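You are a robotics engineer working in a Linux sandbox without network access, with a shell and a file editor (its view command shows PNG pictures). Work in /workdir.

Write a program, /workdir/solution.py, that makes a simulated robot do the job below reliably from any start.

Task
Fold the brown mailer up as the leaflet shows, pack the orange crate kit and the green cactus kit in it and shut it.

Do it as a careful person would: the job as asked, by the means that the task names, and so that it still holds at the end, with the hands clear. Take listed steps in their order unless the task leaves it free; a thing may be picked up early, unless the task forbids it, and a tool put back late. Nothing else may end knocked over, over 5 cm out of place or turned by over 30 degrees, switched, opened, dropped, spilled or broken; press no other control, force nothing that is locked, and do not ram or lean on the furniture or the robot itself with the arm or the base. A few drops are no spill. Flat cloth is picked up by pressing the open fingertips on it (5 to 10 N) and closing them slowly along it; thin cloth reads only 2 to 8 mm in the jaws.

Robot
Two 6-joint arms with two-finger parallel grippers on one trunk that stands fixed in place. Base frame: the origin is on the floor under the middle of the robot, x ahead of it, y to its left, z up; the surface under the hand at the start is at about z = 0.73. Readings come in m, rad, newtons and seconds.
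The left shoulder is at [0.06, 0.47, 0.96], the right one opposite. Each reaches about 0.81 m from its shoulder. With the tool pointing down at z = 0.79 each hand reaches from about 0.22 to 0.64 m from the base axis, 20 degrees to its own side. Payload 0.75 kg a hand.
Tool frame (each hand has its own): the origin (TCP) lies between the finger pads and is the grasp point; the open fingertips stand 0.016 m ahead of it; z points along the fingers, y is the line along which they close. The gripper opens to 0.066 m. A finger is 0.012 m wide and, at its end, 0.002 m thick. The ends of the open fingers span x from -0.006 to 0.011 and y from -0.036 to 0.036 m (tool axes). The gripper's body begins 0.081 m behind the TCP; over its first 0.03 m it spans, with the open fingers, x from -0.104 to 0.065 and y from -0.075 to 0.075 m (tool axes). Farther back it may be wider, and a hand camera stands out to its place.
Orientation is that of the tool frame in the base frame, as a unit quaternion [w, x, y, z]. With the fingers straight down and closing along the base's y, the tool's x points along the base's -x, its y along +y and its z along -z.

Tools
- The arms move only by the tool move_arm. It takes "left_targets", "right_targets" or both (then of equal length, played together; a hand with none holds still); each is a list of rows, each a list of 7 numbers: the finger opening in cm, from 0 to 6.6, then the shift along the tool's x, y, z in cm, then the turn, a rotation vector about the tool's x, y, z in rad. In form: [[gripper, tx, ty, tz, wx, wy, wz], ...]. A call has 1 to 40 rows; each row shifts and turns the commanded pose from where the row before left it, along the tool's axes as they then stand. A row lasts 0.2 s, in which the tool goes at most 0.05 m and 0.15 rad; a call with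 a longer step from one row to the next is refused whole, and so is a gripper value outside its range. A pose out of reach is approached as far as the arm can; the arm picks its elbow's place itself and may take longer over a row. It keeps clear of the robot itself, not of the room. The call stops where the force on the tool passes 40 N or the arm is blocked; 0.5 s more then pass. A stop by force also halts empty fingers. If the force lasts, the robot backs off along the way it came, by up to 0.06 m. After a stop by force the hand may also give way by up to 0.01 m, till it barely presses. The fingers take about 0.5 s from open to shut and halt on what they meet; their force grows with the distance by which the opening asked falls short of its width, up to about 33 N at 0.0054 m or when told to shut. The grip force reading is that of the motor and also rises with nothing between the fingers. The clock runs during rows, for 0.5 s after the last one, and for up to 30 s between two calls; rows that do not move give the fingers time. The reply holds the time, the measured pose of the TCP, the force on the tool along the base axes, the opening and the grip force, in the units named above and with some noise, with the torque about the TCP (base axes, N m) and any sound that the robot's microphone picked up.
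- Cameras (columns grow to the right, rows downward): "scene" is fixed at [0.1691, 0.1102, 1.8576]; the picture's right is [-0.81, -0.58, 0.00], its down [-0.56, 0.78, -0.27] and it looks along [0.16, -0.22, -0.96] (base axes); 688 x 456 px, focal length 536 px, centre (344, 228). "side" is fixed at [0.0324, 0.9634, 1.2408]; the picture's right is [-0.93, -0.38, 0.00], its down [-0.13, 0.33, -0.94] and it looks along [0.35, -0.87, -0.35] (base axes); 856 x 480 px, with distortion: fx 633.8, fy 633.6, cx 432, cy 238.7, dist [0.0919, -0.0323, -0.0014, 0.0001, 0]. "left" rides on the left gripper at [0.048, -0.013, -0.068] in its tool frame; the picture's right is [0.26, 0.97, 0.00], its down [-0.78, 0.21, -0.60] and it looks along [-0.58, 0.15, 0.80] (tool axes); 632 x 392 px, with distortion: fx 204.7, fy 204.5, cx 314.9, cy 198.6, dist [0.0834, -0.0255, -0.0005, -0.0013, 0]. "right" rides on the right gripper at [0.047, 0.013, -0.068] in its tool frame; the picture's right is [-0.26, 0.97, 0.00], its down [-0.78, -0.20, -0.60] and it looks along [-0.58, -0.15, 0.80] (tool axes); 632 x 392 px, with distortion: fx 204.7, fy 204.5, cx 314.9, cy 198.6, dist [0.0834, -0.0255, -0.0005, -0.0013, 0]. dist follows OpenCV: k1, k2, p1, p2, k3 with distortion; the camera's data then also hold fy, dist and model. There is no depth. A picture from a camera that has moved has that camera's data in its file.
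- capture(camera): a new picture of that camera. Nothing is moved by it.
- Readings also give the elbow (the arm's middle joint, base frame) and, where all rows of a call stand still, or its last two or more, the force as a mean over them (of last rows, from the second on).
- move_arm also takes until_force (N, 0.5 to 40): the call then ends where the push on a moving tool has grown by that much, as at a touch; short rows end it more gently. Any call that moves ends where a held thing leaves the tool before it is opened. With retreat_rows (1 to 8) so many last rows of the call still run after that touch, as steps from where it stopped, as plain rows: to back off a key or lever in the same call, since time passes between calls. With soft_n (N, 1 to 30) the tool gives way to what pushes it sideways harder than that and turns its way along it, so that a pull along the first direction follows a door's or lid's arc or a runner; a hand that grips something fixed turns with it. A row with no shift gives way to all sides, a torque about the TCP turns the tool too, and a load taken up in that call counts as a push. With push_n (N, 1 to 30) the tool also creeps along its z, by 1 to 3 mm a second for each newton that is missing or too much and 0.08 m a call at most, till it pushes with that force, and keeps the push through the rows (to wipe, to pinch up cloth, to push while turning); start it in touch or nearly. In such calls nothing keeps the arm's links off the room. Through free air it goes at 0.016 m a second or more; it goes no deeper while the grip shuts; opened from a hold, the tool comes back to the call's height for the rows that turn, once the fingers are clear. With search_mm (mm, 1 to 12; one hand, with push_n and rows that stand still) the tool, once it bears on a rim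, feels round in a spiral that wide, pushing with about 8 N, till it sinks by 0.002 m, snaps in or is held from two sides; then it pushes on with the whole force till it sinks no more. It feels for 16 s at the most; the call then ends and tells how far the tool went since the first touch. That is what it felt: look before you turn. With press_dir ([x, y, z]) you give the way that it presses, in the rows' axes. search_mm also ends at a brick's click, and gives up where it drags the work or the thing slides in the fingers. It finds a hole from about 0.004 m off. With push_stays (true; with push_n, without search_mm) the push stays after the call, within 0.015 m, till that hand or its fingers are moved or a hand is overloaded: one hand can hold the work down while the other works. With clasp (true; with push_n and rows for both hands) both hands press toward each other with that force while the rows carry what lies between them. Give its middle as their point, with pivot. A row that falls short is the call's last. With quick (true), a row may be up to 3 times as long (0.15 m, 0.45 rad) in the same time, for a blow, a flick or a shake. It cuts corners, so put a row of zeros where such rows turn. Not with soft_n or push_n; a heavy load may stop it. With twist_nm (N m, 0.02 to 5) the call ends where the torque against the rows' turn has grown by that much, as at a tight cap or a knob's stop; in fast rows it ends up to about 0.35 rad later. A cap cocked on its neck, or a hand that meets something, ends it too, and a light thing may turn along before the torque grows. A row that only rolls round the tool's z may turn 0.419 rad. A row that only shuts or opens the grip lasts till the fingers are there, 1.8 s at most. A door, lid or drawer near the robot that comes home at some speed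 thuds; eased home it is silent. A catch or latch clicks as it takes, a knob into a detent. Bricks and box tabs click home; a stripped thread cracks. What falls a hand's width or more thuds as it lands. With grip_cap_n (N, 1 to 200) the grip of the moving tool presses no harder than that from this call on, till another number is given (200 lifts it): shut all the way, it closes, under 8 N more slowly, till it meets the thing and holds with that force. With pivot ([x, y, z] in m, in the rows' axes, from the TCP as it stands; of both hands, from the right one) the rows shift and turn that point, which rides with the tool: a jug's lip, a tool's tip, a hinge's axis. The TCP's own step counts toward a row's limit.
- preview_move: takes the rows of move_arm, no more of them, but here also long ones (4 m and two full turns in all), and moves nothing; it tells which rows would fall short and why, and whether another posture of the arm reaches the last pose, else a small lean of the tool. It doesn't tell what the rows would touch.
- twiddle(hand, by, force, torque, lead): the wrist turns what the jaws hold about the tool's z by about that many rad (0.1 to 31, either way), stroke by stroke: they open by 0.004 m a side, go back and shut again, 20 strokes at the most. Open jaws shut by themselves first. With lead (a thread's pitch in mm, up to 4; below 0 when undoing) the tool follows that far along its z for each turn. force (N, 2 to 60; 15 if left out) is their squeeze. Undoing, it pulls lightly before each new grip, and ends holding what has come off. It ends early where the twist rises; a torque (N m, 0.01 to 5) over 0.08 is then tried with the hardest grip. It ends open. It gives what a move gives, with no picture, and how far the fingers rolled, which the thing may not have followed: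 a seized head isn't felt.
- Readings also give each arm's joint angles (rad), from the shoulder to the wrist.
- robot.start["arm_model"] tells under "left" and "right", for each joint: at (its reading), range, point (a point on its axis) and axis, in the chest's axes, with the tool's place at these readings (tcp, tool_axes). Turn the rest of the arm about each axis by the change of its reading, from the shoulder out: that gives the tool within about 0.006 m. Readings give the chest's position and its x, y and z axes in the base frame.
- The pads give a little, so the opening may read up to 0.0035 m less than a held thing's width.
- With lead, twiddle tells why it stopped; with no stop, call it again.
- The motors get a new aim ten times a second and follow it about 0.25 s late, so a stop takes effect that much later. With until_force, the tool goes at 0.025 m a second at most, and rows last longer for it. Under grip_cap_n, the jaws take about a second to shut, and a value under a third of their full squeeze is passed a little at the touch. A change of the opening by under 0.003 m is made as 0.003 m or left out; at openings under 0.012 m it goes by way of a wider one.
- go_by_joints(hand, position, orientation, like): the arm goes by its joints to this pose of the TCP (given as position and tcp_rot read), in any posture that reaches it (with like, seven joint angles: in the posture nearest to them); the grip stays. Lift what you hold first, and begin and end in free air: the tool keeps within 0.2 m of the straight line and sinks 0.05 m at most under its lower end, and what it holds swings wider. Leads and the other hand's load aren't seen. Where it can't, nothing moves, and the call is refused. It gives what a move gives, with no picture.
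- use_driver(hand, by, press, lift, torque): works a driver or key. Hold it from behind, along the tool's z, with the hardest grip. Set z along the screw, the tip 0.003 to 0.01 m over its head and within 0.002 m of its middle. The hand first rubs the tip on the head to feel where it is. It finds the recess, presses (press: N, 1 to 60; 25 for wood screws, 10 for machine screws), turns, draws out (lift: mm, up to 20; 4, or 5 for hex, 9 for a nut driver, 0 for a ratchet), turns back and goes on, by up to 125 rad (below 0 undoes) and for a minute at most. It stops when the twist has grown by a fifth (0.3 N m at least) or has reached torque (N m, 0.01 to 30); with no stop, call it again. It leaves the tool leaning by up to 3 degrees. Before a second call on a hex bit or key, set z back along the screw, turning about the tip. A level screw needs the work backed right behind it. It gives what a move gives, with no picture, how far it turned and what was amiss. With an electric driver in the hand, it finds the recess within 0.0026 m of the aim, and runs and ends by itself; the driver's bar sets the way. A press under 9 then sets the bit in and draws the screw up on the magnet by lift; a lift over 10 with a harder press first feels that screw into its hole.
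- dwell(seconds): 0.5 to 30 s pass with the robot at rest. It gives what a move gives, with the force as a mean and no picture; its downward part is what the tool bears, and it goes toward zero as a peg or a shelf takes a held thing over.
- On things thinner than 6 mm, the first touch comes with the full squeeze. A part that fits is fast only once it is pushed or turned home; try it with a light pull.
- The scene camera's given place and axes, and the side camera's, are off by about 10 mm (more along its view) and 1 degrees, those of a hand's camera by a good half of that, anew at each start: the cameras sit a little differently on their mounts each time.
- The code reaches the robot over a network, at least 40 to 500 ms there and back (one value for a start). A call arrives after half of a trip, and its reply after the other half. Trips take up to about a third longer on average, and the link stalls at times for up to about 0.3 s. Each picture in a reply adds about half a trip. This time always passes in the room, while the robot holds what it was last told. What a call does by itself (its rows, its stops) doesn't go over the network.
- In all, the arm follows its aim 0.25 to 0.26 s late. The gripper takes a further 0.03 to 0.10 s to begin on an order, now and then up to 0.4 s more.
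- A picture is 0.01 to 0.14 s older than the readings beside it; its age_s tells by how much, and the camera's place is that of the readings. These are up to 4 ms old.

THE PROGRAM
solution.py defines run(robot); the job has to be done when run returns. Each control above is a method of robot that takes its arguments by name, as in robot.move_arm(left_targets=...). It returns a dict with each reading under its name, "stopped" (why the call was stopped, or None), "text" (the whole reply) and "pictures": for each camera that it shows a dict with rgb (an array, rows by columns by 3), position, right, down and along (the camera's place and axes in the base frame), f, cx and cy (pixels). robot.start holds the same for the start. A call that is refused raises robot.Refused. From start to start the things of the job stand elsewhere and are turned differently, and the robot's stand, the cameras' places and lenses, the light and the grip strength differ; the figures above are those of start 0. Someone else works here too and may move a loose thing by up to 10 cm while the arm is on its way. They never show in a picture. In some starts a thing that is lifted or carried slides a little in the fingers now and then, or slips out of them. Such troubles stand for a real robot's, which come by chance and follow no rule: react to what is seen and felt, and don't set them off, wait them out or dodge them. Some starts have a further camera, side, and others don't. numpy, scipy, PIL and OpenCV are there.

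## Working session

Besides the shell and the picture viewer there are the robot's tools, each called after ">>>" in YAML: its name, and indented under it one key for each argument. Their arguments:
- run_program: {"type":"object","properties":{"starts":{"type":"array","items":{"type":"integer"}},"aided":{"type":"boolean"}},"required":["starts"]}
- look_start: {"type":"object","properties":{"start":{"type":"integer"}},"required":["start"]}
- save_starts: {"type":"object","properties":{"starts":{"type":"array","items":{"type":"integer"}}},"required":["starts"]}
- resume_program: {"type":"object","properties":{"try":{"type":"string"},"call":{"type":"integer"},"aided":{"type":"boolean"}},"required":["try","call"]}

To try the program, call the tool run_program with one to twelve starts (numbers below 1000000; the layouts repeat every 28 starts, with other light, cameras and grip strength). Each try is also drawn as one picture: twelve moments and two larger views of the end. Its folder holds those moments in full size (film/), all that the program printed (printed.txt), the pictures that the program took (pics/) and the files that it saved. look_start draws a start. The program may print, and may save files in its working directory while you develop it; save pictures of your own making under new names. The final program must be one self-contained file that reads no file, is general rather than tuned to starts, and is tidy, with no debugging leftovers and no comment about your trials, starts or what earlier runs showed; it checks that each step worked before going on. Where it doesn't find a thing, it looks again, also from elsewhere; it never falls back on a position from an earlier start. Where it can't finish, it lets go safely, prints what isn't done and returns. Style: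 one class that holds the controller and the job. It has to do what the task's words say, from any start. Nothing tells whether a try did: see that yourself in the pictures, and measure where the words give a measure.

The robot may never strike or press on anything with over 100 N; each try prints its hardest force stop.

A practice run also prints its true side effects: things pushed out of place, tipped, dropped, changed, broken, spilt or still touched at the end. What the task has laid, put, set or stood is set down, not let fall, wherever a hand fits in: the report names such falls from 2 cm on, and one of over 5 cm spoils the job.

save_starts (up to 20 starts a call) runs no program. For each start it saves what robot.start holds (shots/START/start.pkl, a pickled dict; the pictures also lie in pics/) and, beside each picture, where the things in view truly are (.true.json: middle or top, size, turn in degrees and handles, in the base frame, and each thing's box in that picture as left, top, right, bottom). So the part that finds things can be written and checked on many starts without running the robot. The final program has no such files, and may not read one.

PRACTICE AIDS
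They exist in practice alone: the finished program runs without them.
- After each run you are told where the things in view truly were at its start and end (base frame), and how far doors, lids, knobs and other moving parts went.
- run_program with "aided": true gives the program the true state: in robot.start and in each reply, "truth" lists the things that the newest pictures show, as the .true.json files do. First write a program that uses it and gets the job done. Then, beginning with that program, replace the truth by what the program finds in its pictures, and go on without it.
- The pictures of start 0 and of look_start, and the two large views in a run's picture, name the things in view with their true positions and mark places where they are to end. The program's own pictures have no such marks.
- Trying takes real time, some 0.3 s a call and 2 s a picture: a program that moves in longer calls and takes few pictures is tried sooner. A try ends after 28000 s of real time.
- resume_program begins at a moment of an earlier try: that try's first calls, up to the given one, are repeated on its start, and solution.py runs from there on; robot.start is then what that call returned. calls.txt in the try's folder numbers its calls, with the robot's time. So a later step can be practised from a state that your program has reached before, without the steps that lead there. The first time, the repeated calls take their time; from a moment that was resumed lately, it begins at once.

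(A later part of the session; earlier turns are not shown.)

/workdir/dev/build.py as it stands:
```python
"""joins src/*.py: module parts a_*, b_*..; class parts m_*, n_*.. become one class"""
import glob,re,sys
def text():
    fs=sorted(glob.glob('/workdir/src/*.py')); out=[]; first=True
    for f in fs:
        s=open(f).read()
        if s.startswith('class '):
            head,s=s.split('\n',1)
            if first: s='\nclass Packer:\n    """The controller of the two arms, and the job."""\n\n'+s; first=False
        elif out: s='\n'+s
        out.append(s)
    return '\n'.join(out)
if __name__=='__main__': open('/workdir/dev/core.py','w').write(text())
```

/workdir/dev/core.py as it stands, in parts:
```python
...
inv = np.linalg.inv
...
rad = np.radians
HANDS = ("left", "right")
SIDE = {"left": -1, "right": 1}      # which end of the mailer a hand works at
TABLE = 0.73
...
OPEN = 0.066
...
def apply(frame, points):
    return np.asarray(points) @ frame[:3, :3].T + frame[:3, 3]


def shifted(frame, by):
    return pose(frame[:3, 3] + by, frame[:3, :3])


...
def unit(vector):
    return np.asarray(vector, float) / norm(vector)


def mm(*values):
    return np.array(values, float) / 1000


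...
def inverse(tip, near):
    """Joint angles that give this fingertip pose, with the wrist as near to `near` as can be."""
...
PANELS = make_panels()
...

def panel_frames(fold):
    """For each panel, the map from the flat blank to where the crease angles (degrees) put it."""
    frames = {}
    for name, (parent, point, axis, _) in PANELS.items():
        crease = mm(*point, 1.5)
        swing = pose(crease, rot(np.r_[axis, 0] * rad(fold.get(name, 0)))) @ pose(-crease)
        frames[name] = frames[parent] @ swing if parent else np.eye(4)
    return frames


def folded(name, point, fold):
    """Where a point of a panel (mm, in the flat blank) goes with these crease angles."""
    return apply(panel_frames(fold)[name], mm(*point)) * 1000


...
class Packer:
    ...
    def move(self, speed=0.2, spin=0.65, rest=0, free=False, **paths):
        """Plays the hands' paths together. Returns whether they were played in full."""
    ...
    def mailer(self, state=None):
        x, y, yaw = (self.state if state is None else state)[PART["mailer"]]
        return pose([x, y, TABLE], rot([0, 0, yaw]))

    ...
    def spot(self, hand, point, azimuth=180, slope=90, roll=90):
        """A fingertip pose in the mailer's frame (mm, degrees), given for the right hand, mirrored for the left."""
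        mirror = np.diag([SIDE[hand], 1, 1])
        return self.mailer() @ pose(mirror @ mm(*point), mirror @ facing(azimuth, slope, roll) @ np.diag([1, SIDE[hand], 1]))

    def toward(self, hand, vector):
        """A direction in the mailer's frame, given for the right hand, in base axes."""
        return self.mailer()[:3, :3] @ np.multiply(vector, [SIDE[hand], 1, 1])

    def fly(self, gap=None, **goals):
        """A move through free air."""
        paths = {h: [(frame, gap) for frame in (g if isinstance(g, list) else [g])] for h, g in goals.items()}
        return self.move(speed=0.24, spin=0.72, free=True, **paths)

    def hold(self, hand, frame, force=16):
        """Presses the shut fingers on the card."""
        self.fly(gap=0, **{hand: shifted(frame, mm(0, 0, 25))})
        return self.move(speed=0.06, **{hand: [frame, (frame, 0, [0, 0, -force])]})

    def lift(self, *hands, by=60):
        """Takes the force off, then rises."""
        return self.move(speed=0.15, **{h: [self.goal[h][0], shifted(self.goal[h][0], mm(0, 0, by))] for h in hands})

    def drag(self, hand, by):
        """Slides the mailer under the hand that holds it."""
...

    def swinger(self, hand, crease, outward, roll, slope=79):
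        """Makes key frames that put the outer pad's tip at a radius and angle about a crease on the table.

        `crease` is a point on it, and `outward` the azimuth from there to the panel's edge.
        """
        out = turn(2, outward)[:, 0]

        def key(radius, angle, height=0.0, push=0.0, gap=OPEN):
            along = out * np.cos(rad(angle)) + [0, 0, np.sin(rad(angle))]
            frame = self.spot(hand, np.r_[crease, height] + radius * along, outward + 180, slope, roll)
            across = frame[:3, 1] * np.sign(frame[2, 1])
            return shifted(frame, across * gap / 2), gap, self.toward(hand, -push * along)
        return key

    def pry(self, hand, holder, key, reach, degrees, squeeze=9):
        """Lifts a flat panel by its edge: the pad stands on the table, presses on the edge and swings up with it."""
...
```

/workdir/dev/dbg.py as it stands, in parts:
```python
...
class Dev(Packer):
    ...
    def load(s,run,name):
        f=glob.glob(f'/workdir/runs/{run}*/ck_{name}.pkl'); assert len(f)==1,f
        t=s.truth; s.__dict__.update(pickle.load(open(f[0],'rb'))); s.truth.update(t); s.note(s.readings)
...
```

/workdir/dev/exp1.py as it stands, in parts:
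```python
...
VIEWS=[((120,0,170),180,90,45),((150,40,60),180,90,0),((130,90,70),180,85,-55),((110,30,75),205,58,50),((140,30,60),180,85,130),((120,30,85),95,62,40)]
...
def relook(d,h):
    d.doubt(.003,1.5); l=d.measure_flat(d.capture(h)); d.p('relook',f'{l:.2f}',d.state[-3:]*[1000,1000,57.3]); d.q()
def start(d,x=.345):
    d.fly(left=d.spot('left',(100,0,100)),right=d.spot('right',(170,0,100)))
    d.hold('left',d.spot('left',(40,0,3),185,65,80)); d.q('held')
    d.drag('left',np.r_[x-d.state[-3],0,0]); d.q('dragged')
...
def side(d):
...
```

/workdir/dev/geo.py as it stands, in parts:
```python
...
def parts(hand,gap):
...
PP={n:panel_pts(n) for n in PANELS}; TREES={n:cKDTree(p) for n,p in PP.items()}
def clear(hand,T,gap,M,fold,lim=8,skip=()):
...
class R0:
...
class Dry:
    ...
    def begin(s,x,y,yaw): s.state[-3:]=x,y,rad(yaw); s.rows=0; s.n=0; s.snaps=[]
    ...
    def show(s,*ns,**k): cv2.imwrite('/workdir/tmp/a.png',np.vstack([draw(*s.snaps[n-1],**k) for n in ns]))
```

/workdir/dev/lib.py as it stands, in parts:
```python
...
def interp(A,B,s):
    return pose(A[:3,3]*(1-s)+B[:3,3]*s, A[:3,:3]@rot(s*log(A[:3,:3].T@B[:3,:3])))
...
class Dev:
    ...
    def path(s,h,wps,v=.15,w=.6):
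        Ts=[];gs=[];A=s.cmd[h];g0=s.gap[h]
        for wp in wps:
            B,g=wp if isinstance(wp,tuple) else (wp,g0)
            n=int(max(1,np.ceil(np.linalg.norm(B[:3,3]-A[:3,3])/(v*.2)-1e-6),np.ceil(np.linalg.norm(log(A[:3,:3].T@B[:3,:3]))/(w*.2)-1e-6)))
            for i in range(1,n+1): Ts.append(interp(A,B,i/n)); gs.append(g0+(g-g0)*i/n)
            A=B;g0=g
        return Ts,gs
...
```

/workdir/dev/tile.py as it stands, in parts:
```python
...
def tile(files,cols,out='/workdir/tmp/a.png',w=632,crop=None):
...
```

```bash
cd /workdir && for s in 49 77 105; do echo == $s; cat runs/016_start$s/log.txt; done
```

```text
== 49
calib [64.8 79.9 62.8 77.8 53.1 69.6 48.  78.2 58.  71.7 64.6 78.7] [  295.8   -49.  -1631.2]
calib [64.8 79.9 62.9 78.4 53.1 69.7 48.5 78.3 57.6 71.6 65.1 78.8] [  295.7   -48.5 -1632.1]
CHECKPOINT cal call 25 clock 25.3
28 36s held | 0.297 -0.046 0.731 -93.0 0 
29 38s dragged | 0.34 -0.044 0.731 -95.0 0 
relook 0.66 [339.2 -47.4 -94.6]
34 44s  | 0.34 -0.044 0.732 -95.0 0 
37 49s pressed | 0.34 -0.044 0.732 -95.0 0 
      l e[4.  3.1 2.1] r[ 1.  -0.1 -0.3] F[ 2.7 12.  22.4] | r e[0.  2.6 2.5] r[0.1 0.2 0.3] F[ -7.4 -19.6   8.2]
38 52s pried | 0.34 -0.044 0.732 -95.0 0 rlw=73
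      l e[3.9 3.  2.6] r[0.7 0.3 0.2] F[ 3.8  0.5 18. ] | r e[-0.1 -5.9 -2.2] r[-0.5  1.  -0.1] F[-10.3 -11.2  11.9]
39 54s released | 0.34 -0.044 0.732 -95.0 0 rlw=36
CHECKPOINT scoop call 44 clock 62.2
45 64s  r e[-2.  -2.8 -2.5] r[ 0.1  0.8 -0.2] F[ 1.4 -1.6  1.8] | 0.341 -0.045 0.732 -94.0 0 rlw=65 tf=-1
46 66s  r e[0.4 0.9 1. ] r[ 0.4  0.2 -0.2] F[-8.7 -3.   5.3] | 0.344 -0.044 0.731 -92.0 0 rlw=45
47 67s  r e[-2.1  2.   0.6] r[0.5 0.7 0. ] F[ 5.7  1.1 -3.2] | 0.344 -0.044 0.731 -92.0 0 rlw=44
49 69s  r e[-2.7  1.7 -3.8] r[-0.   1.1 -0.2] F[ 8.3  3.3 -6.8] | 0.344 -0.044 0.731 -92.0 0 rlw=44
50 70s  r e[-2.6  3.  -3. ] r[-0.   0.5  0.1] F[ 7.8  2.1 -8. ] | 0.344 -0.044 0.731 -92.0 0 rlw=44
51 71s  r e[-3.1  2.6 -2.3] r[0.2 0.9 0.2] F[ 6.6  2.2 -6.6] | 0.344 -0.044 0.731 -92.0 0 
52 72s  r e[-1.7  2.  -1.3] r[0.2 0.6 0.2] F[ 5.6  1.3 -7.4] | 0.344 -0.044 0.731 -92.0 0 
53 73s  r e[-1.8  1.5 -0.2] r[0.3 0.1 0.2] F[ 6.3  2.6 -7.8] | 0.345 -0.044 0.731 -92.0 0 
55 76s back | 0.345 -0.044 0.731 -92.0 0 rlw=44
== 77
calib [48.8 71.7 34.2 39.2 43.8 51.9 44.3 54.4 44.7 59.  58.5 60.5] [  294.2   -47.2 -1632.5]
calib [48.9 71.6 34.5 39.3 43.9 51.9 44.  54.5 44.9 59.1 58.6 60.4] [  294.3   -47.3 -1633. ]
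CHECKPOINT cal call 25 clock 24.0
28 35s held | 0.297 -0.046 0.731 -93.0 0 
29 36s dragged | 0.342 -0.046 0.731 -95.0 0 
relook 0.47 [339.6 -50.4 -94.7]
34 42s  | 0.343 -0.048 0.731 -94.0 0 
37 46s pressed | 0.343 -0.048 0.731 -94.0 0 
      l e[ 3.3  1.6 -0.5] r[ 0.2 -0.1  0.5] F[ 1.7 13.  19.5] | r e[-2.3  2.2  1.9] r[0.3 0.3 0.6] F[ -4.5 -18.4  16.1]
38 49s pried | 0.343 -0.048 0.731 -94.0 0 riw=69 rwt=9
      l e[ 3.2  1.4 -0.3] r[0.1 0.1 0.6] F[-2.2  6.8 22.3] | r e[-2.6  0.6 -1.5] r[0.3 0.3 0.3] F[-3.2 -8.8  7.2]
39 51s released | 0.343 -0.048 0.731 -94.0 0 riw=32
41 53s under | 0.343 -0.048 0.731 -94.0 0 riw=32
42 54s  r e[-0.3  1.2  0.8] r[ 0.5  0.3 -0.2] F[-0.4 -2.1 -5.7] | 0.343 -0.048 0.731 -94.0 0 riw=38 row=4 rwt=2
43 55s  r e[-0.4  0.4  1. ] r[0.4 0.3 0.2] F[ 0.2 -2.  -6.4] | 0.343 -0.048 0.731 -94.0 0 riw=53 row=7 rwt=7
44 56s  r e[ 0.  -2.6  0.7] r[ 0.3  0.3 -0.1] F[-4.4 -7.5  2.4] | 0.343 -0.048 0.731 -94.0 0 riw=78 row=7 rwt=12
45 58s  r e[-0.  -1.4  0.2] r[ 0.1  0.5 -0. ] F[-5.3 -8.2  1.8] | 0.343 -0.048 0.731 -94.0 0 riw=116 row=8 rwt=12
46 58s  r e[ 0.5 -1.2  2.7] r[0.1 0.3 0.2] F[-4.7 -6.6  3.8] | 0.343 -0.048 0.731 -94.0 0 riw=148 row=3 rwt=9
47 59s  r e[ 0.8 -0.3  1.1] r[-0.1  0.5  0.1] F[-4.7 -8.1  5.9] | 0.343 -0.048 0.731 -94.0 0 riw=154 rwt=20
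49 62s back | 0.343 -0.048 0.731 -94.0 0 riw=81 rwt=7
== 105
calib [45.6 73.1 42.5 51.9 44.4 60.2 51.9 51.5 49.3 52.3 66.7 74.8] [  295.2   -46.6 -1632.9]
calib [45.5 73.1 42.7 51.9 44.2 60.2 51.8 51.4 49.2 52.3 67.  74.9] [  294.8   -46.5 -1632.6]
CHECKPOINT cal call 25 clock 27.1
28 38s held | 0.297 -0.045 0.731 -93.0 0 
29 41s dragged | 0.383 -0.047 0.731 -97.0 0 
relook 0.54 [381.5 -48.6 -97. ]
34 50s  | 0.384 -0.048 0.732 -97.0 0 
37 55s pressed | 0.385 -0.048 0.732 -97.0 0 
      l e[ 1.9 -1.2  2.7] r[-0.3  0.2  0.2] F[ 4.6  4.5 16.6] | r e[ 2.6 -2.   1.8] r[-0.2  0.4 -0.7] F[-16.9  -3.1   8.1]
38 58s pried | 0.404 -0.049 0.743 -90.0 12 bw=12 fw=10 low=2
      l e[13.7  4.3  3.5] r[-0.4 -0.6  1.4] F[-3.8  6.8 19.8] | r e[-26.1  -6.  -17.3] r[-3.2  3.   1.5] F[-18.4 -16.2   4.2]
39 60s released | 0.405 -0.047 0.732 -91.0 0 
41 63s under | 0.405 -0.047 0.732 -91.0 0 
42 64s  r e[ 2.3 -0.2  1.4] r[-0.3 -0.  -0.3] F[-1.3  0.3 -4.8] | 0.405 -0.047 0.732 -91.0 0 
43 66s  r e[ 1.2 -1.7  0.4] r[-0.2  0.  -0.3] F[-4.5 -6.4  0.4] | 0.405 -0.047 0.732 -91.0 0 
44 67s  r e[ 0.8 -0.2  1.6] r[-0.3  0.4 -0.2] F[-5.1 -8.3  1.5] | 0.405 -0.047 0.732 -91.0 0 
45 69s  r e[0.7 1.5 1.8] r[-0.   0.2 -0.3] F[-5.8 -7.7  2.9] | 0.405 -0.047 0.732 -91.0 0 
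46 70s  r e[1.4 3.7 3.4] r[ 0.7 -0.3  0.2] F[-3.8 -3.6  3.4] | 0.405 -0.047 0.732 -91.0 0 
48 72s back | 0.405 -0.047 0.732 -91.0 0 
```

```bash
cd /workdir && ls runs/016_start49/film; cat runs/016_start49/calls.txt | tail -16; python3 dev/tile.py 16 'nothing' 1 600 2>/dev/null; python3 - <<'E'
import sys; sys.path.insert(0,'dev')
from tile import tile
import glob
fs=sorted(glob.glob('runs/016_start49/p_*side.png'))+sorted(glob.glob('runs/016_start77/p_*side.png'))
print(fs)
tile(fs,3,w=520,crop=(250,60,750,400))
E
```

```text
00_0s.png
01_0s.png
02_12s.png
03_17s.png
04_23s.png
05_33s.png
06_44s.png
07_52s.png
08_59s.png
09_64s.png
10_76s.png
11_76s.png
41 58.5 s move_arm
42 59.4 s move_arm
43 61.1 s move_arm
44 62.2 s move_arm
45 64.1 s move_arm
46 65.6 s move_arm
47 67.1 s move_arm
48 67.3 s capture
49 68.8 s move_arm
50 69.9 s move_arm
51 71.0 s move_arm
52 72.1 s move_arm
53 73.2 s move_arm
54 73.4 s capture
55 76.0 s move_arm
56 76.2 s capture
['runs/016_start49/p_14_side.png', 'runs/016_start49/p_15_side.png', 'runs/016_start49/p_16_side.png', 'runs/016_start77/p_14_side.png', 'runs/016_start77/p_15_side.png', 'runs/016_start77/p_16_side.png']
```

View /workdir/tmp/a.png

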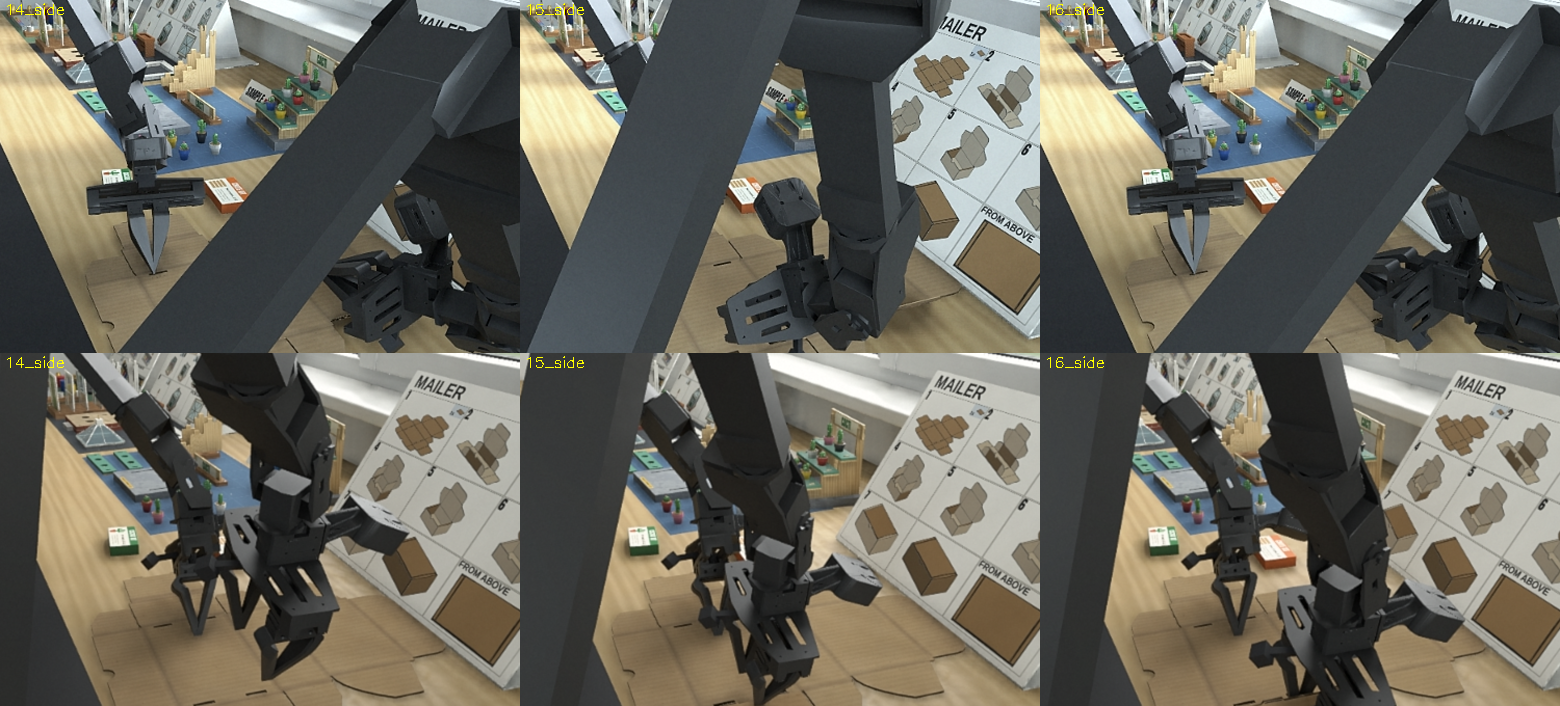

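View /workdir/runs/016_start49/film/09_64s.png

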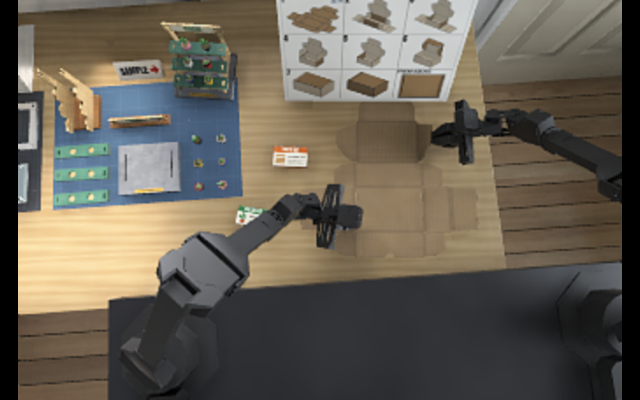

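```bash
cd /workdir
python3 - <<'E'
import pickle,numpy as np
s=pickle.load(open('shots/21/start.pkl','rb'))
print(s['arm_model']['right']['range'])
import sys; sys.path.insert(0,'dev')
from geo import *
class D(Dry,Packer): pass
d=D(R0(21)); d.begin(.37,-.04,-90)
for roll in (-90,-45,0,45,90,135,180,225):
    print(roll,[np.round(inverse(inv(d.shoulder[h])@d.spot(h,(70,0,30),180,90,roll),d.joints[h]),2).tolist() for h in HANDS])
E
```

```text
[[-3.05433, 3.05433], [-1.81514, 1.22173], [0.0, 0.0], [0.03491, 3.10669], [-3.05433, 3.05433], [-1.8326, 2.19911], [-3.05433, 3.05433]]
-90 [[-0.96, 0.87, 1.16, -0.0, 1.11, 2.18], [0.86, 0.67, 1.54, 0.0, 0.92, -2.28]]
-45 [[-0.96, 0.87, 1.15, -0.0, 1.12, 1.39], [0.87, 0.68, 1.53, 0.0, 0.93, -1.49]]
0 [[-0.96, 0.88, 1.13, -0.0, 1.13, 0.61], [0.86, 0.69, 1.52, 0.0, 0.93, -0.71]]
45 [[-0.96, 0.88, 1.13, -0.0, 1.13, -0.17], [0.86, 0.69, 1.52, 0.0, 0.94, 0.07]]
90 [[-0.95, 0.88, 1.14, -0.0, 1.13, -0.95], [0.85, 0.68, 1.52, 0.0, 0.93, 0.85]]
135 [[-0.95, 0.87, 1.15, -0.0, 1.12, -1.74], [0.85, 0.68, 1.53, 0.0, 0.93, 1.64]]
180 [[-0.95, 0.86, 1.17, -0.0, 1.11, -2.52], [0.86, 0.67, 1.55, 0.0, 0.92, 2.43]]
225 [[-0.96, 0.86, 1.17, -0.0, 1.11, 2.97], [0.86, 0.67, 1.55, 0.0, 0.92, -3.07]]
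```

```bash
cd /workdir && cat > dev/exp2.py <<'E'
from core import *
from exp1 import calibrate,relook,VIEWS
def start(d,x=.34,y=-.03):
    d.fly(left=d.spot('left',(100,0,100)),right=d.spot('right',(170,0,100)))
    d.hold('left',d.spot('left',(30,45,3),185,65,80)); d.q('held')
    d.drag('left',np.r_[x-d.state[-3],y-d.state[-2],0]); d.q('dragged'); d.lift('left',by=25)
def steps(d,keys,n,speed=.07,tag='',hand='right',**k):
    for i in range(0,len(keys),n): d.move(speed=speed,**{hand:keys[i:i+n]},**k); d.q(tag+' '+d.err(hand)+f" g{d.readings[hand+'_finger_gap']*1000:.1f}")
def wingkey(d,back,pitch,gap=0,y=172,depth=22,lean=8):
    p=folded('right wing',(76.5+depth,y,1.5),{'back':back,'lid':pitch-back,'right wing':90})
    return d.spot('right',p,90,90-pitch-lean,0),gap
def back(d,top=160,pitch=75):
    d.hold('left',d.spot('left',(40,170,3),150,55,60))
    d.fly(gap=OPEN,right=d.spot('right',(135,120,70),180,79,90)); relook(d,'right'); d.sync(True)
    key=d.swinger('right',(76.5,183),0,90)
    d.pry('right','left',key,55.5,80); d.q('released'); d.fold['right wing']=36
    d.move(speed=.1,right=[key(72,45),key(70,8),key(45,15)]); d.q('under')
    d.fold['right wing']=90
    d.move(speed=.08,right=[key(45,a,gap=g) for a,g in((35,.06),(55,.05),(70,.04))]+[wingkey(d,0,0,.02,y=180,depth=30),wingkey(d,0,0,.012,y=180),wingkey(d,0,0,0,y=180)],rest=4)
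    d.q(f"pinched g{d.readings['right_finger_gap']*1000:.1f} f{d.readings['right_grasp_force']}")
    d.lift('left',by=30); d.hold('left',d.spot('left',(55,-10,3),190,50,10)); d.mark('pinched')
    swing(d,top,pitch)
def swing(d,top,pitch):
    A=np.linspace(0,top,17)[1:]
    keys=[wingkey(d,a,np.interp(a,[0,50,top],[0,45,pitch]),y=180) for a in A]
    steps(d,keys,4); d.dwell(2); d.q('top'); d.pic('scene')
    steps(d,[wingkey(d,a,np.interp(a,[85,top],[55,pitch]),y=180) for a in np.linspace(top,85,8)[1:]],4)
    d.move(right=wingkey(d,85,55,.03,y=180),rest=2); d.q('opened')
    d.fold.update({'back':80,'lid':-30,'right wing':45})
    d.move(right=[wingkey(d,85,55,.05,y=180,depth=75)]); d.q('left it'); d.pic('scene'); d.pic('right')
def front(d,top=170):
    d.lift('left',by=25); d.hold('left',d.spot('left',(30,5,3),190,55,10))
    d.drag('left',np.r_[.40-d.state[-3],0,0]); d.sync(); d.lift('left',by=20)
    d.hold('left',d.spot('left',(35,12,3),185,48,5))
    d.fly(gap=OPEN,right=[d.spot('right',(100,-60,130),90,79,-30),d.spot('right',(45,-80,70),90,79,-90)]); d.sync(); d.pic('right'); d.mark('front')
    key=d.swinger('right',(40,-56.5),270,-90)
    d.pry('right','left',key,63.5,80); d.q('released'); d.pic('right')
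    d.move(speed=.1,right=[key(80,45),key(78,12,gap=.05),key(52,20,gap=.05)]); d.q('under')
    steps(d,[key(52,a,gap=.025) for a in range(30,top+1,10)],3); d.dwell(2); d.q('top')
    d.move(speed=.1,right=[key(54,a,gap=.03) for a in range(top-10,69,-20)]+[key(80,70)]); d.q('back'); d.fold['front']=80
    d.fly(right=d.spot('right',(110,-70,130),90,79,-90)); d.pic('right'); d.pic('scene'); d.q()
E
cat >> dev/dbg.py <<'E'
def _sync(s,reset=False):
    """stand-in for a look: moves the estimate by what the box has truly moved"""
    m=s.truth['brown mailer']; t=np.array([*m['centre'][:2],rad(m['yaw'])])
    if reset: s.gauge=s.state[-3:]-t; s.gauge[2]=0
    else: s.state[-3:]=t+s.gauge
Dev.sync=_sync
E
cat > tmp/d2.py <<'E'
import sys,os; sys.path.insert(0,'/workdir/dev')
from geo import *
import exp2 as X
class D(Dry,Packer):
    def q(s,*a): pass
    def pic(s,*a): pass
    def err(s,h): return ''
    def dwell(s,t): pass
    def p(s,*a): pass
    def mark(s,*a): pass
    def sync(s,*a): pass
X.relook=lambda *a:None
d=D(R0(21)); d.verbose=bool(os.environ.get('V')); d.begin(.297,-.045,-90)
for v in X.VIEWS: d.fly(gap=OPEN,**{h:d.spot(h,*v) for h in HANDS})
for f in sys.argv[1:]:
    print('==',f); eval('X.'+f if '(' in f else f'X.{f}(d)'); print(d.rows*.2,'s')
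if os.environ.get('SHOW'): d.show(*map(int,os.environ['SHOW'].split(',')))
E
python3 tmp/d2.py start back front
```

```text
== start
20.6 s
== back
20 back:17 r 8 r.f-/rw=1
21 back:19 r 7 r.f+/rw=-1 r.f-/rw=-1
25 swing:26>steps:8 r 8 r.f+/rw=-1 r.f-/rw=-1
28 swing:26>steps:8 r 4 r.body/plate=0
29 swing:27>steps:8 r 6 r.body/plate=0
57.0 s
== front
33 front:32>lift:569 l 3 l.rail/lbe=6 l.rail/lw=2
34 hold:564>fly:560 l 1 l.rail/lid=8 l.rail/lw=-0
35 front:32>hold:565 l 5 l.rail/lid=-1 l.rail/lw=-1
36 front:33>drag:576 l 5 l.rail/lid=-1 l.rail/lw=-1 l.f+/back=-1 l.f+/lid=-0 l.f+/lbe=1 l.f+/lw=0 l.body/lw=0 l.f-/back=-1 l.f-/lid=-0 l.f-/lw=0 l.cam/lbe=-0 l.body/lid=7
37 front:33>lift:569 l 3 l.rail/lid=-1 l.rail/lw=-0
38 hold:564>fly:560 l 1 l.rail/lw=0
39 front:34>hold:565 l 5 l.rail/lid=3 l.rail/lw=-0 l.rail/lbe=1
43 front:37>pry:603 rl 3 l.rail/lid=3 l.rail/lbe=1 l.rail/lw=-0
44 front:37>pry:605 rl 13 l.rail/lid=3 l.rail/lbe=1 l.rail/lw=-0
45 front:37>pry:607 rl 4 l.rail/lid=3 l.rail/lbe=1 l.rail/lw=-0
50 front:39>steps:8 r 3 HANDS 1 
51 front:39>steps:8 r 3 HANDS 1 
52 front:40 r 7 HANDS 2 
89.0 s
```

```bash
cd /workdir && python3 - <<'E'
s=open('dev/exp2.py').read()
a=s.index('def swing'); 
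s=s[:a]+'''def swing(d,top,pitch):
    steps(d,[wingkey(d,a,a*.9,y=180) for a in (10,20,30,40,50)],3)
    by=np.r_[.40-d.state[-3],0,0]; fr,g,f=d.goal['left']; pull=f+5*unit(by)
    R=d.goal['right'][0]
    d.move(speed=.08,left=[(fr,g,pull),(shifted(fr,by),g,pull),(shifted(fr,by),g,f)],right=[R,shifted(R,by),shifted(R,by)]); d.state[-3]=.40; d.q('dragged '+d.err('left')); d.sync()
    A=np.linspace(50,top,12)[1:]
    steps(d,[wingkey(d,a,np.interp(a,[50,top],[45,pitch]),y=180) for a in A],3); d.dwell(2); d.q('top'); d.pic('scene')
    steps(d,[wingkey(d,a,np.interp(a,[85,top],[50,pitch]),y=180) for a in np.linspace(top,85,8)[1:]],4)
    d.move(right=wingkey(d,85,50,.03,y=180),rest=2); d.q('opened')
    d.fold.update({'back':80,'lid':-35,'right wing':45})
    d.move(right=[wingkey(d,85,50,.05,y=180,depth=75)]); d.q('left it'); d.pic('scene'); d.pic('right')
def front(d,top=170):
    d.lift('left',by=25); d.fly(left=d.spot('left',(45,0,50),195,55,-40))
    d.hold('left',d.spot('left',(30,10,3),190,55,-85))
    d.fly(gap=OPEN,right=[d.spot('right',(100,-60,130),90,79,30),d.spot('right',(45,-80,70),90,79,90)]); d.sync(); d.pic('right'); d.mark('front')
    key=d.swinger('right',(45,-56.5),270,90)
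    d.pry('right','left',key,63.5,80); d.q('released'); d.pic('right')
    d.move(speed=.1,right=[key(80,45),key(78,12,gap=.05),key(52,20,gap=.05)]); d.q('under')
    steps(d,[key(52,a,gap=.025) for a in range(30,top+1,10)],3); d.dwell(2); d.q('top')
    d.move(speed=.1,right=[key(54,a,gap=.03) for a in range(top-10,69,-20)]+[key(80,70)]); d.q('back'); d.fold['front']=80
    d.fly(right=d.spot('right',(110,-70,130),90,79,90)); d.pic('right'); d.pic('scene'); d.q()
'''
s=s.replace("top=160,pitch=75","top=160,pitch=66").replace("lean=8","lean=6")
open('dev/exp2.py','w').write(s)
E
python3 tmp/d2.py start back front
```

```text
== start
20.6 s
== back
20 back:17 r 8 r.f-/rw=1
21 back:19 r 7 r.f+/rw=-1 r.f-/rw=-1
25 swing:24>steps:8 r 6 r.f+/rw=-1 r.f-/rw=-1
58.800000000000004 s
== front
36 front:35>lift:569 l 3 l.rail/lbe=6 l.rail/lw=3
38 hold:564>fly:560 l 5 left Q6LIM 2.44..3.02 l.cam/lw=0 l.cam/lid=6
39 front:36>hold:565 l 5 left Q6LIM 3.04..3.07 l.cam/back=1 l.cam/lid=-1 l.cam/lw=-0 l.cam/lbe=2
43 front:39>pry:603 rl 3 left Q6LIM 3.07..3.07 l.cam/back=1 l.cam/lid=-1 l.cam/lbe=2 l.cam/lw=-0
44 front:39>pry:605 rl 13 left Q6LIM 3.07..3.07 l.cam/back=1 l.cam/lid=-1 l.cam/lbe=2 l.cam/lw=-0
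45 front:39>pry:607 rl 4 left Q6LIM 3.07..3.07 l.cam/back=1 l.cam/lid=-1 l.cam/lbe=2 l.cam/lw=-0
49 front:41>steps:8 r 3 HANDS 17 
50 front:41>steps:8 r 3 HANDS 10 
51 front:41>steps:8 r 3 HANDS 9 
52 front:42 r 7 HANDS 9 
88.2 s
```

```bash
cd /workdir && python3 - <<'E'
s=open('src/o_hands.py').read()
a=s.index('    def swinger'); b=s.index('    def pry')
s=s[:a]+'''    def on(self, hand, name, point, change):
        """Where a point of a panel (mm, in the flat blank) goes if some creases change; all as for the right hand."""
        mirror = np.array([SIDE[hand], 1, 1])
        fold = self.fold | {own(hand, key): angle for key, angle in change.items()}
        return folded(own(hand, name), point * mirror, fold) * mirror

    def swinger(self, hand, name, place, roll, slope=79):
        """Makes key frames that put the outer pad's tip under a panel, at a radius and angle about its crease."""
        _, point, axis, _ = PANELS[own("right", name)]
        out = np.array([-axis[1], axis[0], 0])
        crease = np.r_[point + place * np.abs(axis), 0]
        azimuth = np.degrees(np.arctan2(-out[1], -out[0]))

        def key(radius, angle, height=0.0, push=0.0, gap=OPEN):
            root, tip = self.on(hand, name, crease + np.outer([0, radius], out), {name: angle})
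            frame = self.spot(hand, tip + [0, 0, height], azimuth, slope, roll)
            across = frame[:3, 1] * np.sign(frame[2, 1])
            return shifted(frame, across * gap / 2), gap, self.toward(hand, push * unit(root - tip))
        return key

'''+s[b:]
open('src/o_hands.py','w').write(s)
s=open('src/b_mailer.py').read()
s=s.replace('''def panel_frames(fold):''','''def own(hand, name):
    """A panel's full name: of a pair, the one on this hand's side."""
    return name if name in PANELS else f"{hand} {name}"


def panel_frames(fold):''').replace("return apply(panel_frames(fold)[name], mm(*point)) * 1000","return apply(panel_frames(fold)[name], np.divide(point, 1000)) * 1000")
open('src/b_mailer.py','w').write(s)
E
cat > dev/exp2.py <<'E'
from core import *
from exp1 import calibrate,relook,VIEWS
def start(d,x=.34,y=-.03):
    d.fly(left=d.spot('left',(100,0,100)),right=d.spot('right',(170,0,100)))
    d.hold('left',d.spot('left',(30,45,3),185,65,80)); d.q('held')
    d.drag('left',np.r_[x-d.state[-3],y-d.state[-2],0]); d.q('dragged'); d.lift('left',by=25)
def steps(d,keys,n,speed=.07,tag='',hand='right',**k):
    for i in range(0,len(keys),n): d.move(speed=speed,**{hand:keys[i:i+n]},**k); d.q(tag+' '+d.err(hand)+f" g{d.readings[hand+'_finger_gap']*1000:.1f}")
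def pinch_wing(d,lean,y=180):
    key=d.swinger('right','wing',y+3,90); pitch0=d.fold.get('back',0)+d.fold.get('lid',0)
    def wk(back,pitch,gap=0,depth=22):
        return d.spot('right',d.on('right','wing',(76.5+depth,y,1.5),{'back':back,'lid':pitch-back,'wing':90}),90,90-(pitch-pitch0)-lean,0),gap
    d.move(speed=.15,right=[key(75,45,15),key(72,8),key(45,15)]); d.q('under')
    d.fold['right wing']=90; b=d.fold.get('back',0)
    d.move(speed=.08,right=[key(45,a,gap=g) for a,g in((35,.06),(55,.05),(70,.04))]+[wk(b,pitch0,.02,30),wk(b,pitch0,.012),wk(b,pitch0,0)],rest=4)
    d.q(f"pinched g{d.readings['right_finger_gap']*1000:.1f} f{d.readings['right_grasp_force']}")
    return wk
def lift_lid(d,top=70):
    d.hold('left',d.spot('left',(40,170,3),150,55,60))
    d.fly(gap=OPEN,right=d.spot('right',(135,120,70),180,79,90)); relook(d,'right'); d.sync(True)
    d.pry('right','left',d.swinger('right','wing',183,90),55.5,80); d.q('released'); d.fold['right wing']=36
    wk=pinch_wing(d,6)
    d.lift('left',by=30); d.hold('left',d.spot('left',(45,5,3),190,50,10))
    steps(d,[wk(a,a*.9) for a in np.linspace(0,top,8)[1:]],4); steps(d,[wk(a,a*.95) for a in np.linspace(top,30,5)[1:]],4)
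    d.move(right=wk(30,29,.03),rest=2); d.q('opened'); d.fold.update({'back':30,'right wing':45})
    d.move(right=[wk(30,29,.05,75)]); d.q('left it'); d.pic('right')
    d.drag('left',np.r_[.405-d.state[-3],0,0]); d.q('dragged'); d.sync(); d.lift('left',by=25); d.mark('lid')
def front(d,top=170):
    d.hold('left',d.spot('left',(-15,5,3),195,52,10))
    d.fly(gap=OPEN,right=[d.spot('right',(100,-60,130),90,79,30),d.spot('right',(45,-80,70),90,79,90)]); d.sync(); d.pic('right')
    d.pry('right','left',d.swinger('right','front',35,90),63.5,80); d.q('released'); d.fold['front']=36; d.pic('right')
    d.lift('left',by=25); d.sync(); d.hold('left',d.spot('left',(45,20,3),195,55,10))
    key=d.swinger('right','front',45,90)
    d.move(speed=.1,right=[key(80,45),key(78,12,gap=.05),key(52,20,gap=.05)]); d.q('under'); d.fold['front']=0
    steps(d,[key(52,a,gap=.025) for a in range(30,top+1,10)],3); d.dwell(2); d.q('top')
    d.move(speed=.1,right=[key(54,a,gap=.03) for a in range(top-10,69,-20)]+[key(80,70)]); d.q('back'); d.fold['front']=80
    d.fly(right=d.spot('right',(130,-70,130),90,79,90)); d.pic('right'); d.pic('scene'); d.q(); d.mark('front')
def back(d,top=165,pitch=85):
    d.lift('left',by=25); d.sync(); d.fly(left=d.spot('left',(50,-20,30),180,62,0)); d.hold('left',d.spot('left',(55,-25,3),180,62,0))
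    d.fly(gap=OPEN,right=d.spot('right',(125,100,150),180,85,90)); d.pic('right'); d.readfold('back','lid'); d.q()
    wk=pinch_wing(d,0); b=d.fold['back']
    steps(d,[wk(a,np.interp(a,[b,80,top],[b,65,pitch])) for a in np.linspace(b,top,13)[1:]],3); d.dwell(2); d.q('top'); d.pic('scene')
    steps(d,[wk(a,np.interp(a,[82,top],[50,pitch])) for a in np.linspace(top,82,8)[1:]],4)
    d.move(right=wk(82,50,.03),rest=2); d.q('opened')
    d.fold.update({'back':80,'lid':-35,'right wing':45})
    d.move(right=[wk(82,50,.05,75)]); d.q('left it'); d.pic('scene'); d.pic('right'); d.mark('back')
E
cat >> dev/dbg.py <<'E'
LONG={'front':'front wall','back':'back wall','lid':'lid','tuck':'tuck flap'}
for h in HANDS: LONG.update({f'{h} outer':f'{h} outer wall',f'{h} top':f'{h} wall top',f'{h} inner':f'{h} inner wall',f'{h} wing':f'{h} lid wing',f'{h} front ear':f'{h} front ear',f'{h} back ear':f'{h} back ear'})
def _readfold(s,*names):
    for n in names or LONG:
        if LONG[n] in s.truth: s.fold[n]=s.truth[LONG[n]]['now']
Dev.readfold=_readfold
E
sed -i 's/    def sync(s,\*a): pass/    def sync(s,*a): pass\n    def readfold(s,*a): pass/' tmp/d2.py
python3 dev/build.py; python3 tmp/d2.py start lift_lid front back
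```

```text
== start
20.6 s
== lift_lid
20 lift_lid:22>pinch_wing:13 r 6 r.f-/rw=2
21 lift_lid:22>pinch_wing:15 r 7 r.f+/rw=-1 r.f-/rw=-1
25 lift_lid:24>steps:8 r 8 r.f+/rw=-1 r.f-/rw=-1
30 lift_lid:27>drag:581 l 6 l.f+/back=-1 l.f-/back=-1 l.rail/lw=-0
55.0 s
== front
32 hold:569>fly:565 l 2 HANDS 1 
33 front:29>hold:570 l 5 HANDS 1 
34 front:30>fly:565 r 13 HANDS 1 
38 front:31>pry:616 rl 13 HANDS 1 
39 front:31>pry:618 rl 4 HANDS 1 
40 front:32>lift:574 l 3 HANDS 2 
41 hold:569>fly:565 l 2 HANDS 10 
43 front:34 r 8 r.f+/front=2 r.f-/front=1
47 front:35>steps:8 r 3 HANDS 10 
48 front:35>steps:8 r 3 HANDS 9 
49 front:36 r 7 HANDS 6 
84.2 s
== back
56 back:41>pinch_wing:13 r 5 right REACH q3=0.48 
57 back:41>pinch_wing:15 r 7 right REACH q3=0.20 r.f+/rw=-1 r.f-/rw=-1
58 back:42>steps:8 r 6 right REACH q3=0.20 JUMP 0.47 r.f+/rw=-1 r.f-/rw=-1
109.4 s
```

```bash
cd /workdir && cat >> dev/geo.py <<'E'
def cloud(hand,T,gap,every=3): return np.vstack([apply(T,p[::every]) for p in parts(hand,gap).values()])
def card(M,fold,raised=True):
    F=panel_frames(fold); P=[apply(M@F[n],PP[n][::2]) for n in PANELS if not np.allclose(F[n],np.eye(4))]
    return np.vstack(P) if P else np.zeros((0,3))
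def kin_margin(d,h,T):
    q=inverse(inv(d.shoulder[h])@T,np.array([0,0,1.5,0,1.,0]))
    return min((q[2]-.55)*100,(abs(q[4])-.26)*100,(2.1-q[4])*100,(2.9-abs(q[5]))*100,(2.9-abs(q[3]))*100)
def search_holder(d,h,others,folds,ranges,n=1500,gap=0,top=5,z=3):
    """others: (pose,gap) of the other hand; folds: fold dicts; ranges: x,y,az,slope,roll"""
    o='left' if h=='right' else 'right'; M=d.mailer()
    TH=cKDTree(np.vstack([cloud(o,k[0],k[1]) for k in others])); C=np.vstack([card(M,f) for f in folds]+[np.full((1,3),9.)]); TC=cKDTree(C)
    PS=parts(h,gap); P=np.vstack([p[::3] for p in PS.values()]); B=np.vstack([p[::3] for k,p in PS.items() if k[0]!='f'])
    def score(v):
        T=d.spot(h,(v[0],v[1],z),*v[2:]); k=kin_margin(d,h,T)
        if k<0: return (k,k,0,0,0)
        W=apply(T,P); b=apply(T,B)
        s=(k+15,TH.query(W,distance_upper_bound=.06)[0].min()*1000-8,TC.query(W,distance_upper_bound=.06)[0].min()*1000,min((b[:,2].min()-TABLE)*1000,np.hypot(np.maximum(W[:,0]-.18,0),np.maximum(W[:,2]-.835,0)).min()*1000))
        return (min(s),*s)
    R=np.array(ranges,float); rng=np.random.default_rng(0); V=rng.uniform(R[:,0],R[:,1],(n//2,5)); S=[score(v) for v in V]
    for it in range(10):
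        best=np.argsort([-s[0] for s in S])[:12]; N=np.clip(V[rng.choice(best,n//20)]+rng.normal(0,1,(n//20,5))*(R[:,1]-R[:,0])*.06,R[:,0],R[:,1])
        V=np.vstack([V,N]); S+=[score(v) for v in N]
    shown=[]
    for i in np.argsort([-s[0] for s in S]):
        if all(np.abs((V[i]-u)/(R[:,1]-R[:,0]+1e-6)).max()>.25 for u in shown):
            shown.append(V[i]); print(np.round(V[i]),'min,kin+15,hand-8,card,table',np.round(S[i]))
            if len(shown)>=top: break
E
cat > tmp/s1.py <<'E'
import sys; sys.path.insert(0,'/workdir/dev')
from geo import *
class D(Dry,Packer): pass
d=D(R0(21)); d.begin(.388,-.045,-90); d.fold={'back':30,'right wing':45}
for roll in (90,-90):
    print('pry roll',roll); key=d.swinger('right','front',45,roll)
    O=[key(r,a) for r,a in[(70,0)]+[(63.5,a) for a in(20,40,60,80)]+[(83,80)]]
    search_holder(d,'left',[(k[0],k[1]) for k in O],[d.fold|{'front':a} for a in range(10,86,10)],[(-45,-20),(-15,20),(90,270),(40,90),(-130,215)],top=3)
    print('over roll',roll); key=d.swinger('right','front',55,roll)
    O=[key(52,a,gap=.025) for a in range(30,171,20)]
    search_holder(d,'left',[(k[0],k[1]) for k in O],[d.fold|{'front':a} for a in range(10,166,10)],[(-30,60),(-15,25),(90,270),(40,90),(-130,215)],top=3)
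E
time python3 tmp/s1.py
```

```text
pry roll 90
[-21.  15. 203.  56. 199.] min,kin+15,hand-8,card,table [25. 40. 25. 26. 28.]
[-37.  17. 193.  54. 199.] min,kin+15,hand-8,card,table [20. 51. 20. 27. 22.]
[-21.  10. 183.  43.  32.] min,kin+15,hand-8,card,table [19. 48. 19. 20. 24.]
over roll 90
[  58.   25.  236.   67. -130.] min,kin+15,hand-8,card,table [19. 29. 31. 19. 66.]
[ 45.  25. 221.  62.  60.] min,kin+15,hand-8,card,table [17. 40. 23. 17. 55.]
[  56.   25.  244.   82. -113.] min,kin+15,hand-8,card,table [14. 34. 18. 14. 81.]
pry roll -90
[-20.  11. 205.  59. 210.] min,kin+15,hand-8,card,table [27. 38. 27. 29. 40.]
[-21.   1. 208.  57. 215.] min,kin+15,hand-8,card,table [25. 41. 25. 27. 37.]
[-29.  11. 207.  57. 207.] min,kin+15,hand-8,card,table [24. 28. 26. 24. 31.]
over roll -90
[ 48.  25. 228.  61. 192.] min,kin+15,hand-8,card,table [19. 29. 21. 19. 37.]
[ 60.  15. 230.  61. 215.] min,kin+15,hand-8,card,table [ 9. 46. 31.  9. 45.]
[ 57.  17. 204.  49.  20.] min,kin+15,hand-8,card,table [ 9. 82. 20.  9. 28.]
real	0m35.391s
user	0m35.519s
sys	0m0.060s
```

```bash
cd /workdir && python3 - <<'E'
s=open('dev/exp2.py').read()
a=s.index('def front'); b=s.index('def back')
s=s[:a]+'''def front(d,top=170):
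    d.fly(gap=OPEN,right=[d.spot('right',(130,20,150),180,85,45),d.spot('right',(130,-60,100),90,79,-90)],left=d.spot('left',(50,0,70),200,60,100))
    d.hold('left',d.spot('left',(-20,11,3),205,59,205))
    d.fly(gap=OPEN,right=d.spot('right',(55,-90,60),90,79,-90)); d.sync(); d.pic('right')
    d.pry('right','left',d.swinger('right','front',42,-90),63.5,80); d.q('released'); d.fold['front']=36; d.pic('right')
    d.lift('left',by=25); d.sync(); d.hold('left',d.spot('left',(48,23,3),226,61,192))
    key=d.swinger('right','front',55,-90)
    d.move(speed=.1,right=[key(80,45),key(76,12),key(52,20)]); d.q('under'); d.fold['front']=0
    steps(d,[key(52,a,gap=.025 if a>50 else .04) for a in range(30,top+1,10)],3); d.dwell(2); d.q('top')
    d.move(speed=.1,right=[key(54,a,gap=.03) for a in range(top-10,69,-20)]+[key(80,70)]); d.q('back'); d.fold['front']=80
    d.fly(right=d.spot('right',(130,-70,130),90,79,-90)); d.pic('right'); d.pic('scene'); d.q(); d.mark('front')
'''+s[b:]
s=s.replace(".405-d.state[-3],0,0",".392-d.state[-3],-.015,0").replace("wk=pinch_wing(d,0)","wk=pinch_wing(d,9,172)").replace("d.fly(left=d.spot('left',(50,-20,30),180,62,0)); d.hold('left',d.spot('left',(55,-25,3),180,62,0))","d.hold('left',d.spot('left',(55,-25,3),180,65,180))")
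open('dev/exp2.py','w').write(s)
E
python3 tmp/d2.py start lift_lid front back
cat > tmp/s1.py <<'E'
import sys; sys.path.insert(0,'/workdir/dev')
from geo import *
class D(Dry,Packer): pass
d=D(R0(21)); d.begin(.388,-.045,-90); d.fold={'back':30,'right wing':90,'front':80}
def wk(back,pitch,gap=0,depth=22):
    return d.spot('right',d.on('right','wing',(76.5+depth,172,1.5),{'back':back,'lid':pitch-back,'wing':90}),90,90-(pitch-30)-9,0),gap
for pitch in (70,85):
    S=[(a,np.interp(a,[30,80,165],[30,65,pitch])) for a in np.linspace(30,165,12)]
    print(pitch,[clear('right',wk(a,p)[0],0,d.mailer(),d.fold|{'back':a,'lid':p-a},lim=15,skip=('right wing',)) for a,p in S[-3:]])
    search_holder(d,'left',[wk(*s) for s in S],[d.fold|{'back':a,'lid':p-a} for a,p in S],[(-30,70),(-35,15),(90,270),(40,90),(-130,215)],top=4)
E
python3 tmp/s1.py
```

```text
== start
20.6 s
== lift_lid
20 lift_lid:22>pinch_wing:13 r 6 r.f-/rw=2
21 lift_lid:22>pinch_wing:15 r 7 r.f+/rw=-1 r.f-/rw=-1
25 lift_lid:24>steps:8 r 8 r.f+/rw=-1 r.f-/rw=-1
30 lift_lid:27>drag:581 l 5 l.f+/back=-1 l.f-/back=-1 l.rail/lw=5
54.800000000000004 s
== front
44 front:35 r 8 r.f+/front=1
49 front:36>steps:8 r 3 HANDS 19 
87.4 s
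== back
57 back:42>pinch_wing:15 r 7 r.f+/rw=-1 r.f-/rw=-1
58 back:43>steps:8 r 6 r.f+/rw=-1 r.f-/rw=-1
112.60000000000001 s
70 [{}, {}, {}]
[ 70. -28. 180.  44. -68.] min,kin+15,hand-8,card,table [12. 42. inf 12. 19.]
[ 46. -25. 110.  78. 215.] min,kin+15,hand-8,card,table [ 7. 73. 11.  7. 47.]
[ 42. -25. 177.  47. -55.] min,kin+15,hand-8,card,table [ 5. 33. 40.  5. 24.]
[ 70. -15. 162.  45. -72.] min,kin+15,hand-8,card,table [ 4. 23. inf  4. 19.]
85 [{}, {}, {}]
[ 70. -28. 176.  46. -77.] min,kin+15,hand-8,card,table [ 8. 36. inf  8. 20.]
[  46.  -15.  111.   62. -130.] min,kin+15,hand-8,card,table [ 3. 45.  4.  3. 22.]
[ 37. -24. 110.  44.  76.] min,kin+15,hand-8,card,table [ 3. 47. 16.  3. 17.]
[ 53.  -6. 121.  47. -20.] min,kin+15,hand-8,card,table [ 3. 25. 10.  3. 18.]
```

```bash
cd /workdir && cat > tmp/s1.py <<'E'
import sys; sys.path.insert(0,'/workdir/dev')
from geo import *
class D(Dry,Packer): pass
d=D(R0(21)); d.begin(.388,-.045,-90); d.fold={'back':30,'right wing':90,'front':36}
def wk(back,pitch,gap=0,depth=22):
    return d.spot('right',d.on('right','wing',(76.5+depth,172,1.5),{'back':back,'lid':pitch-back,'wing':90}),90,90-(pitch-30)-9,0),gap
for pitch in (70,85):
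    S=[(a,np.interp(a,[30,80,165],[30,65,pitch])) for a in np.linspace(30,165,12)]
    search_holder(d,'left',[wk(*s) for s in S],[d.fold|{'back':a,'lid':p-a} for a,p in S],[(-30,70),(-48,15),(90,270),(40,90),(-130,215)],top=4,n=1000)
d.fold={'back':80,'lid':-38,'right wing':45}
for roll in (-90,90):
    print('over roll',roll); key=d.swinger('right','front',55,roll)
    O=[key(52,a,gap=.025) for a in range(30,171,20)]
    print([clear('right',k[0],k[1],d.mailer(),d.fold,lim=15) for k in O[-2:]])
    search_holder(d,'left',[(k[0],k[1]) for k in O],[d.fold|{'front':a} for a in range(10,166,10)],[(-30,72),(-15,35),(90,270),(40,90),(-130,215)],top=4,n=1000)
E
python3 tmp/s1.py
```

```text
[ 70. -27. 113.  65. 174.] min,kin+15,hand-8,card,table [20. 39. 21. 20. 23.]
[ 62. -28. 101.  68.  86.] min,kin+15,hand-8,card,table [20. 32. 27. 20. 65.]
[ 28. -26. 126.  63. 148.] min,kin+15,hand-8,card,table [19. 20. 29. 19. 45.]
[ 70. -28. 115.  55.  64.] min,kin+15,hand-8,card,table [16. 31. 32. 16. 42.]
[ 59. -24.  99.  59.  64.] min,kin+15,hand-8,card,table [18. 36. 20. 18. 50.]
[ 30. -29. 116.  59. 114.] min,kin+15,hand-8,card,table [12. 39. 23. 12. 47.]
[ 67. -36. 165.  42. -80.] min,kin+15,hand-8,card,table [11. 34. inf 12. 11.]
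[ 63. -14. 113.  52. 164.] min,kin+15,hand-8,card,table [10. 34. 20. 10. 12.]
over roll -90
[{}, {}]
[ 72.  35. 163.  55. 100.] min,kin+15,hand-8,card,table [16. 24. 20. 16. 39.]
[ 51.  30. 175.  42. 109.] min,kin+15,hand-8,card,table [11. 43. 24. 11. 12.]
[ 72.  21. 196.  57. 136.] min,kin+15,hand-8,card,table [10. 68. 12. 10. 36.]
[ 54.  12. 208.  58. -64.] min,kin+15,hand-8,card,table [ 2. 22.  4.  2. 45.]
over roll 90
[{}, {}]
[ 67.  35. 161.  59.  99.] min,kin+15,hand-8,card,table [15. 27. 49. 15. 47.]
[ 72.  35. 143.  77.  96.] min,kin+15,hand-8,card,table [15. 68. 16. 15. 81.]
[ 72.  35. 146.  68. 205.] min,kin+15,hand-8,card,table [14. 17. 23. 14. 57.]
[ 72.  18. 200.  62. 145.] min,kin+15,hand-8,card,table [ 8. 74. 46.  8. 44.]
```

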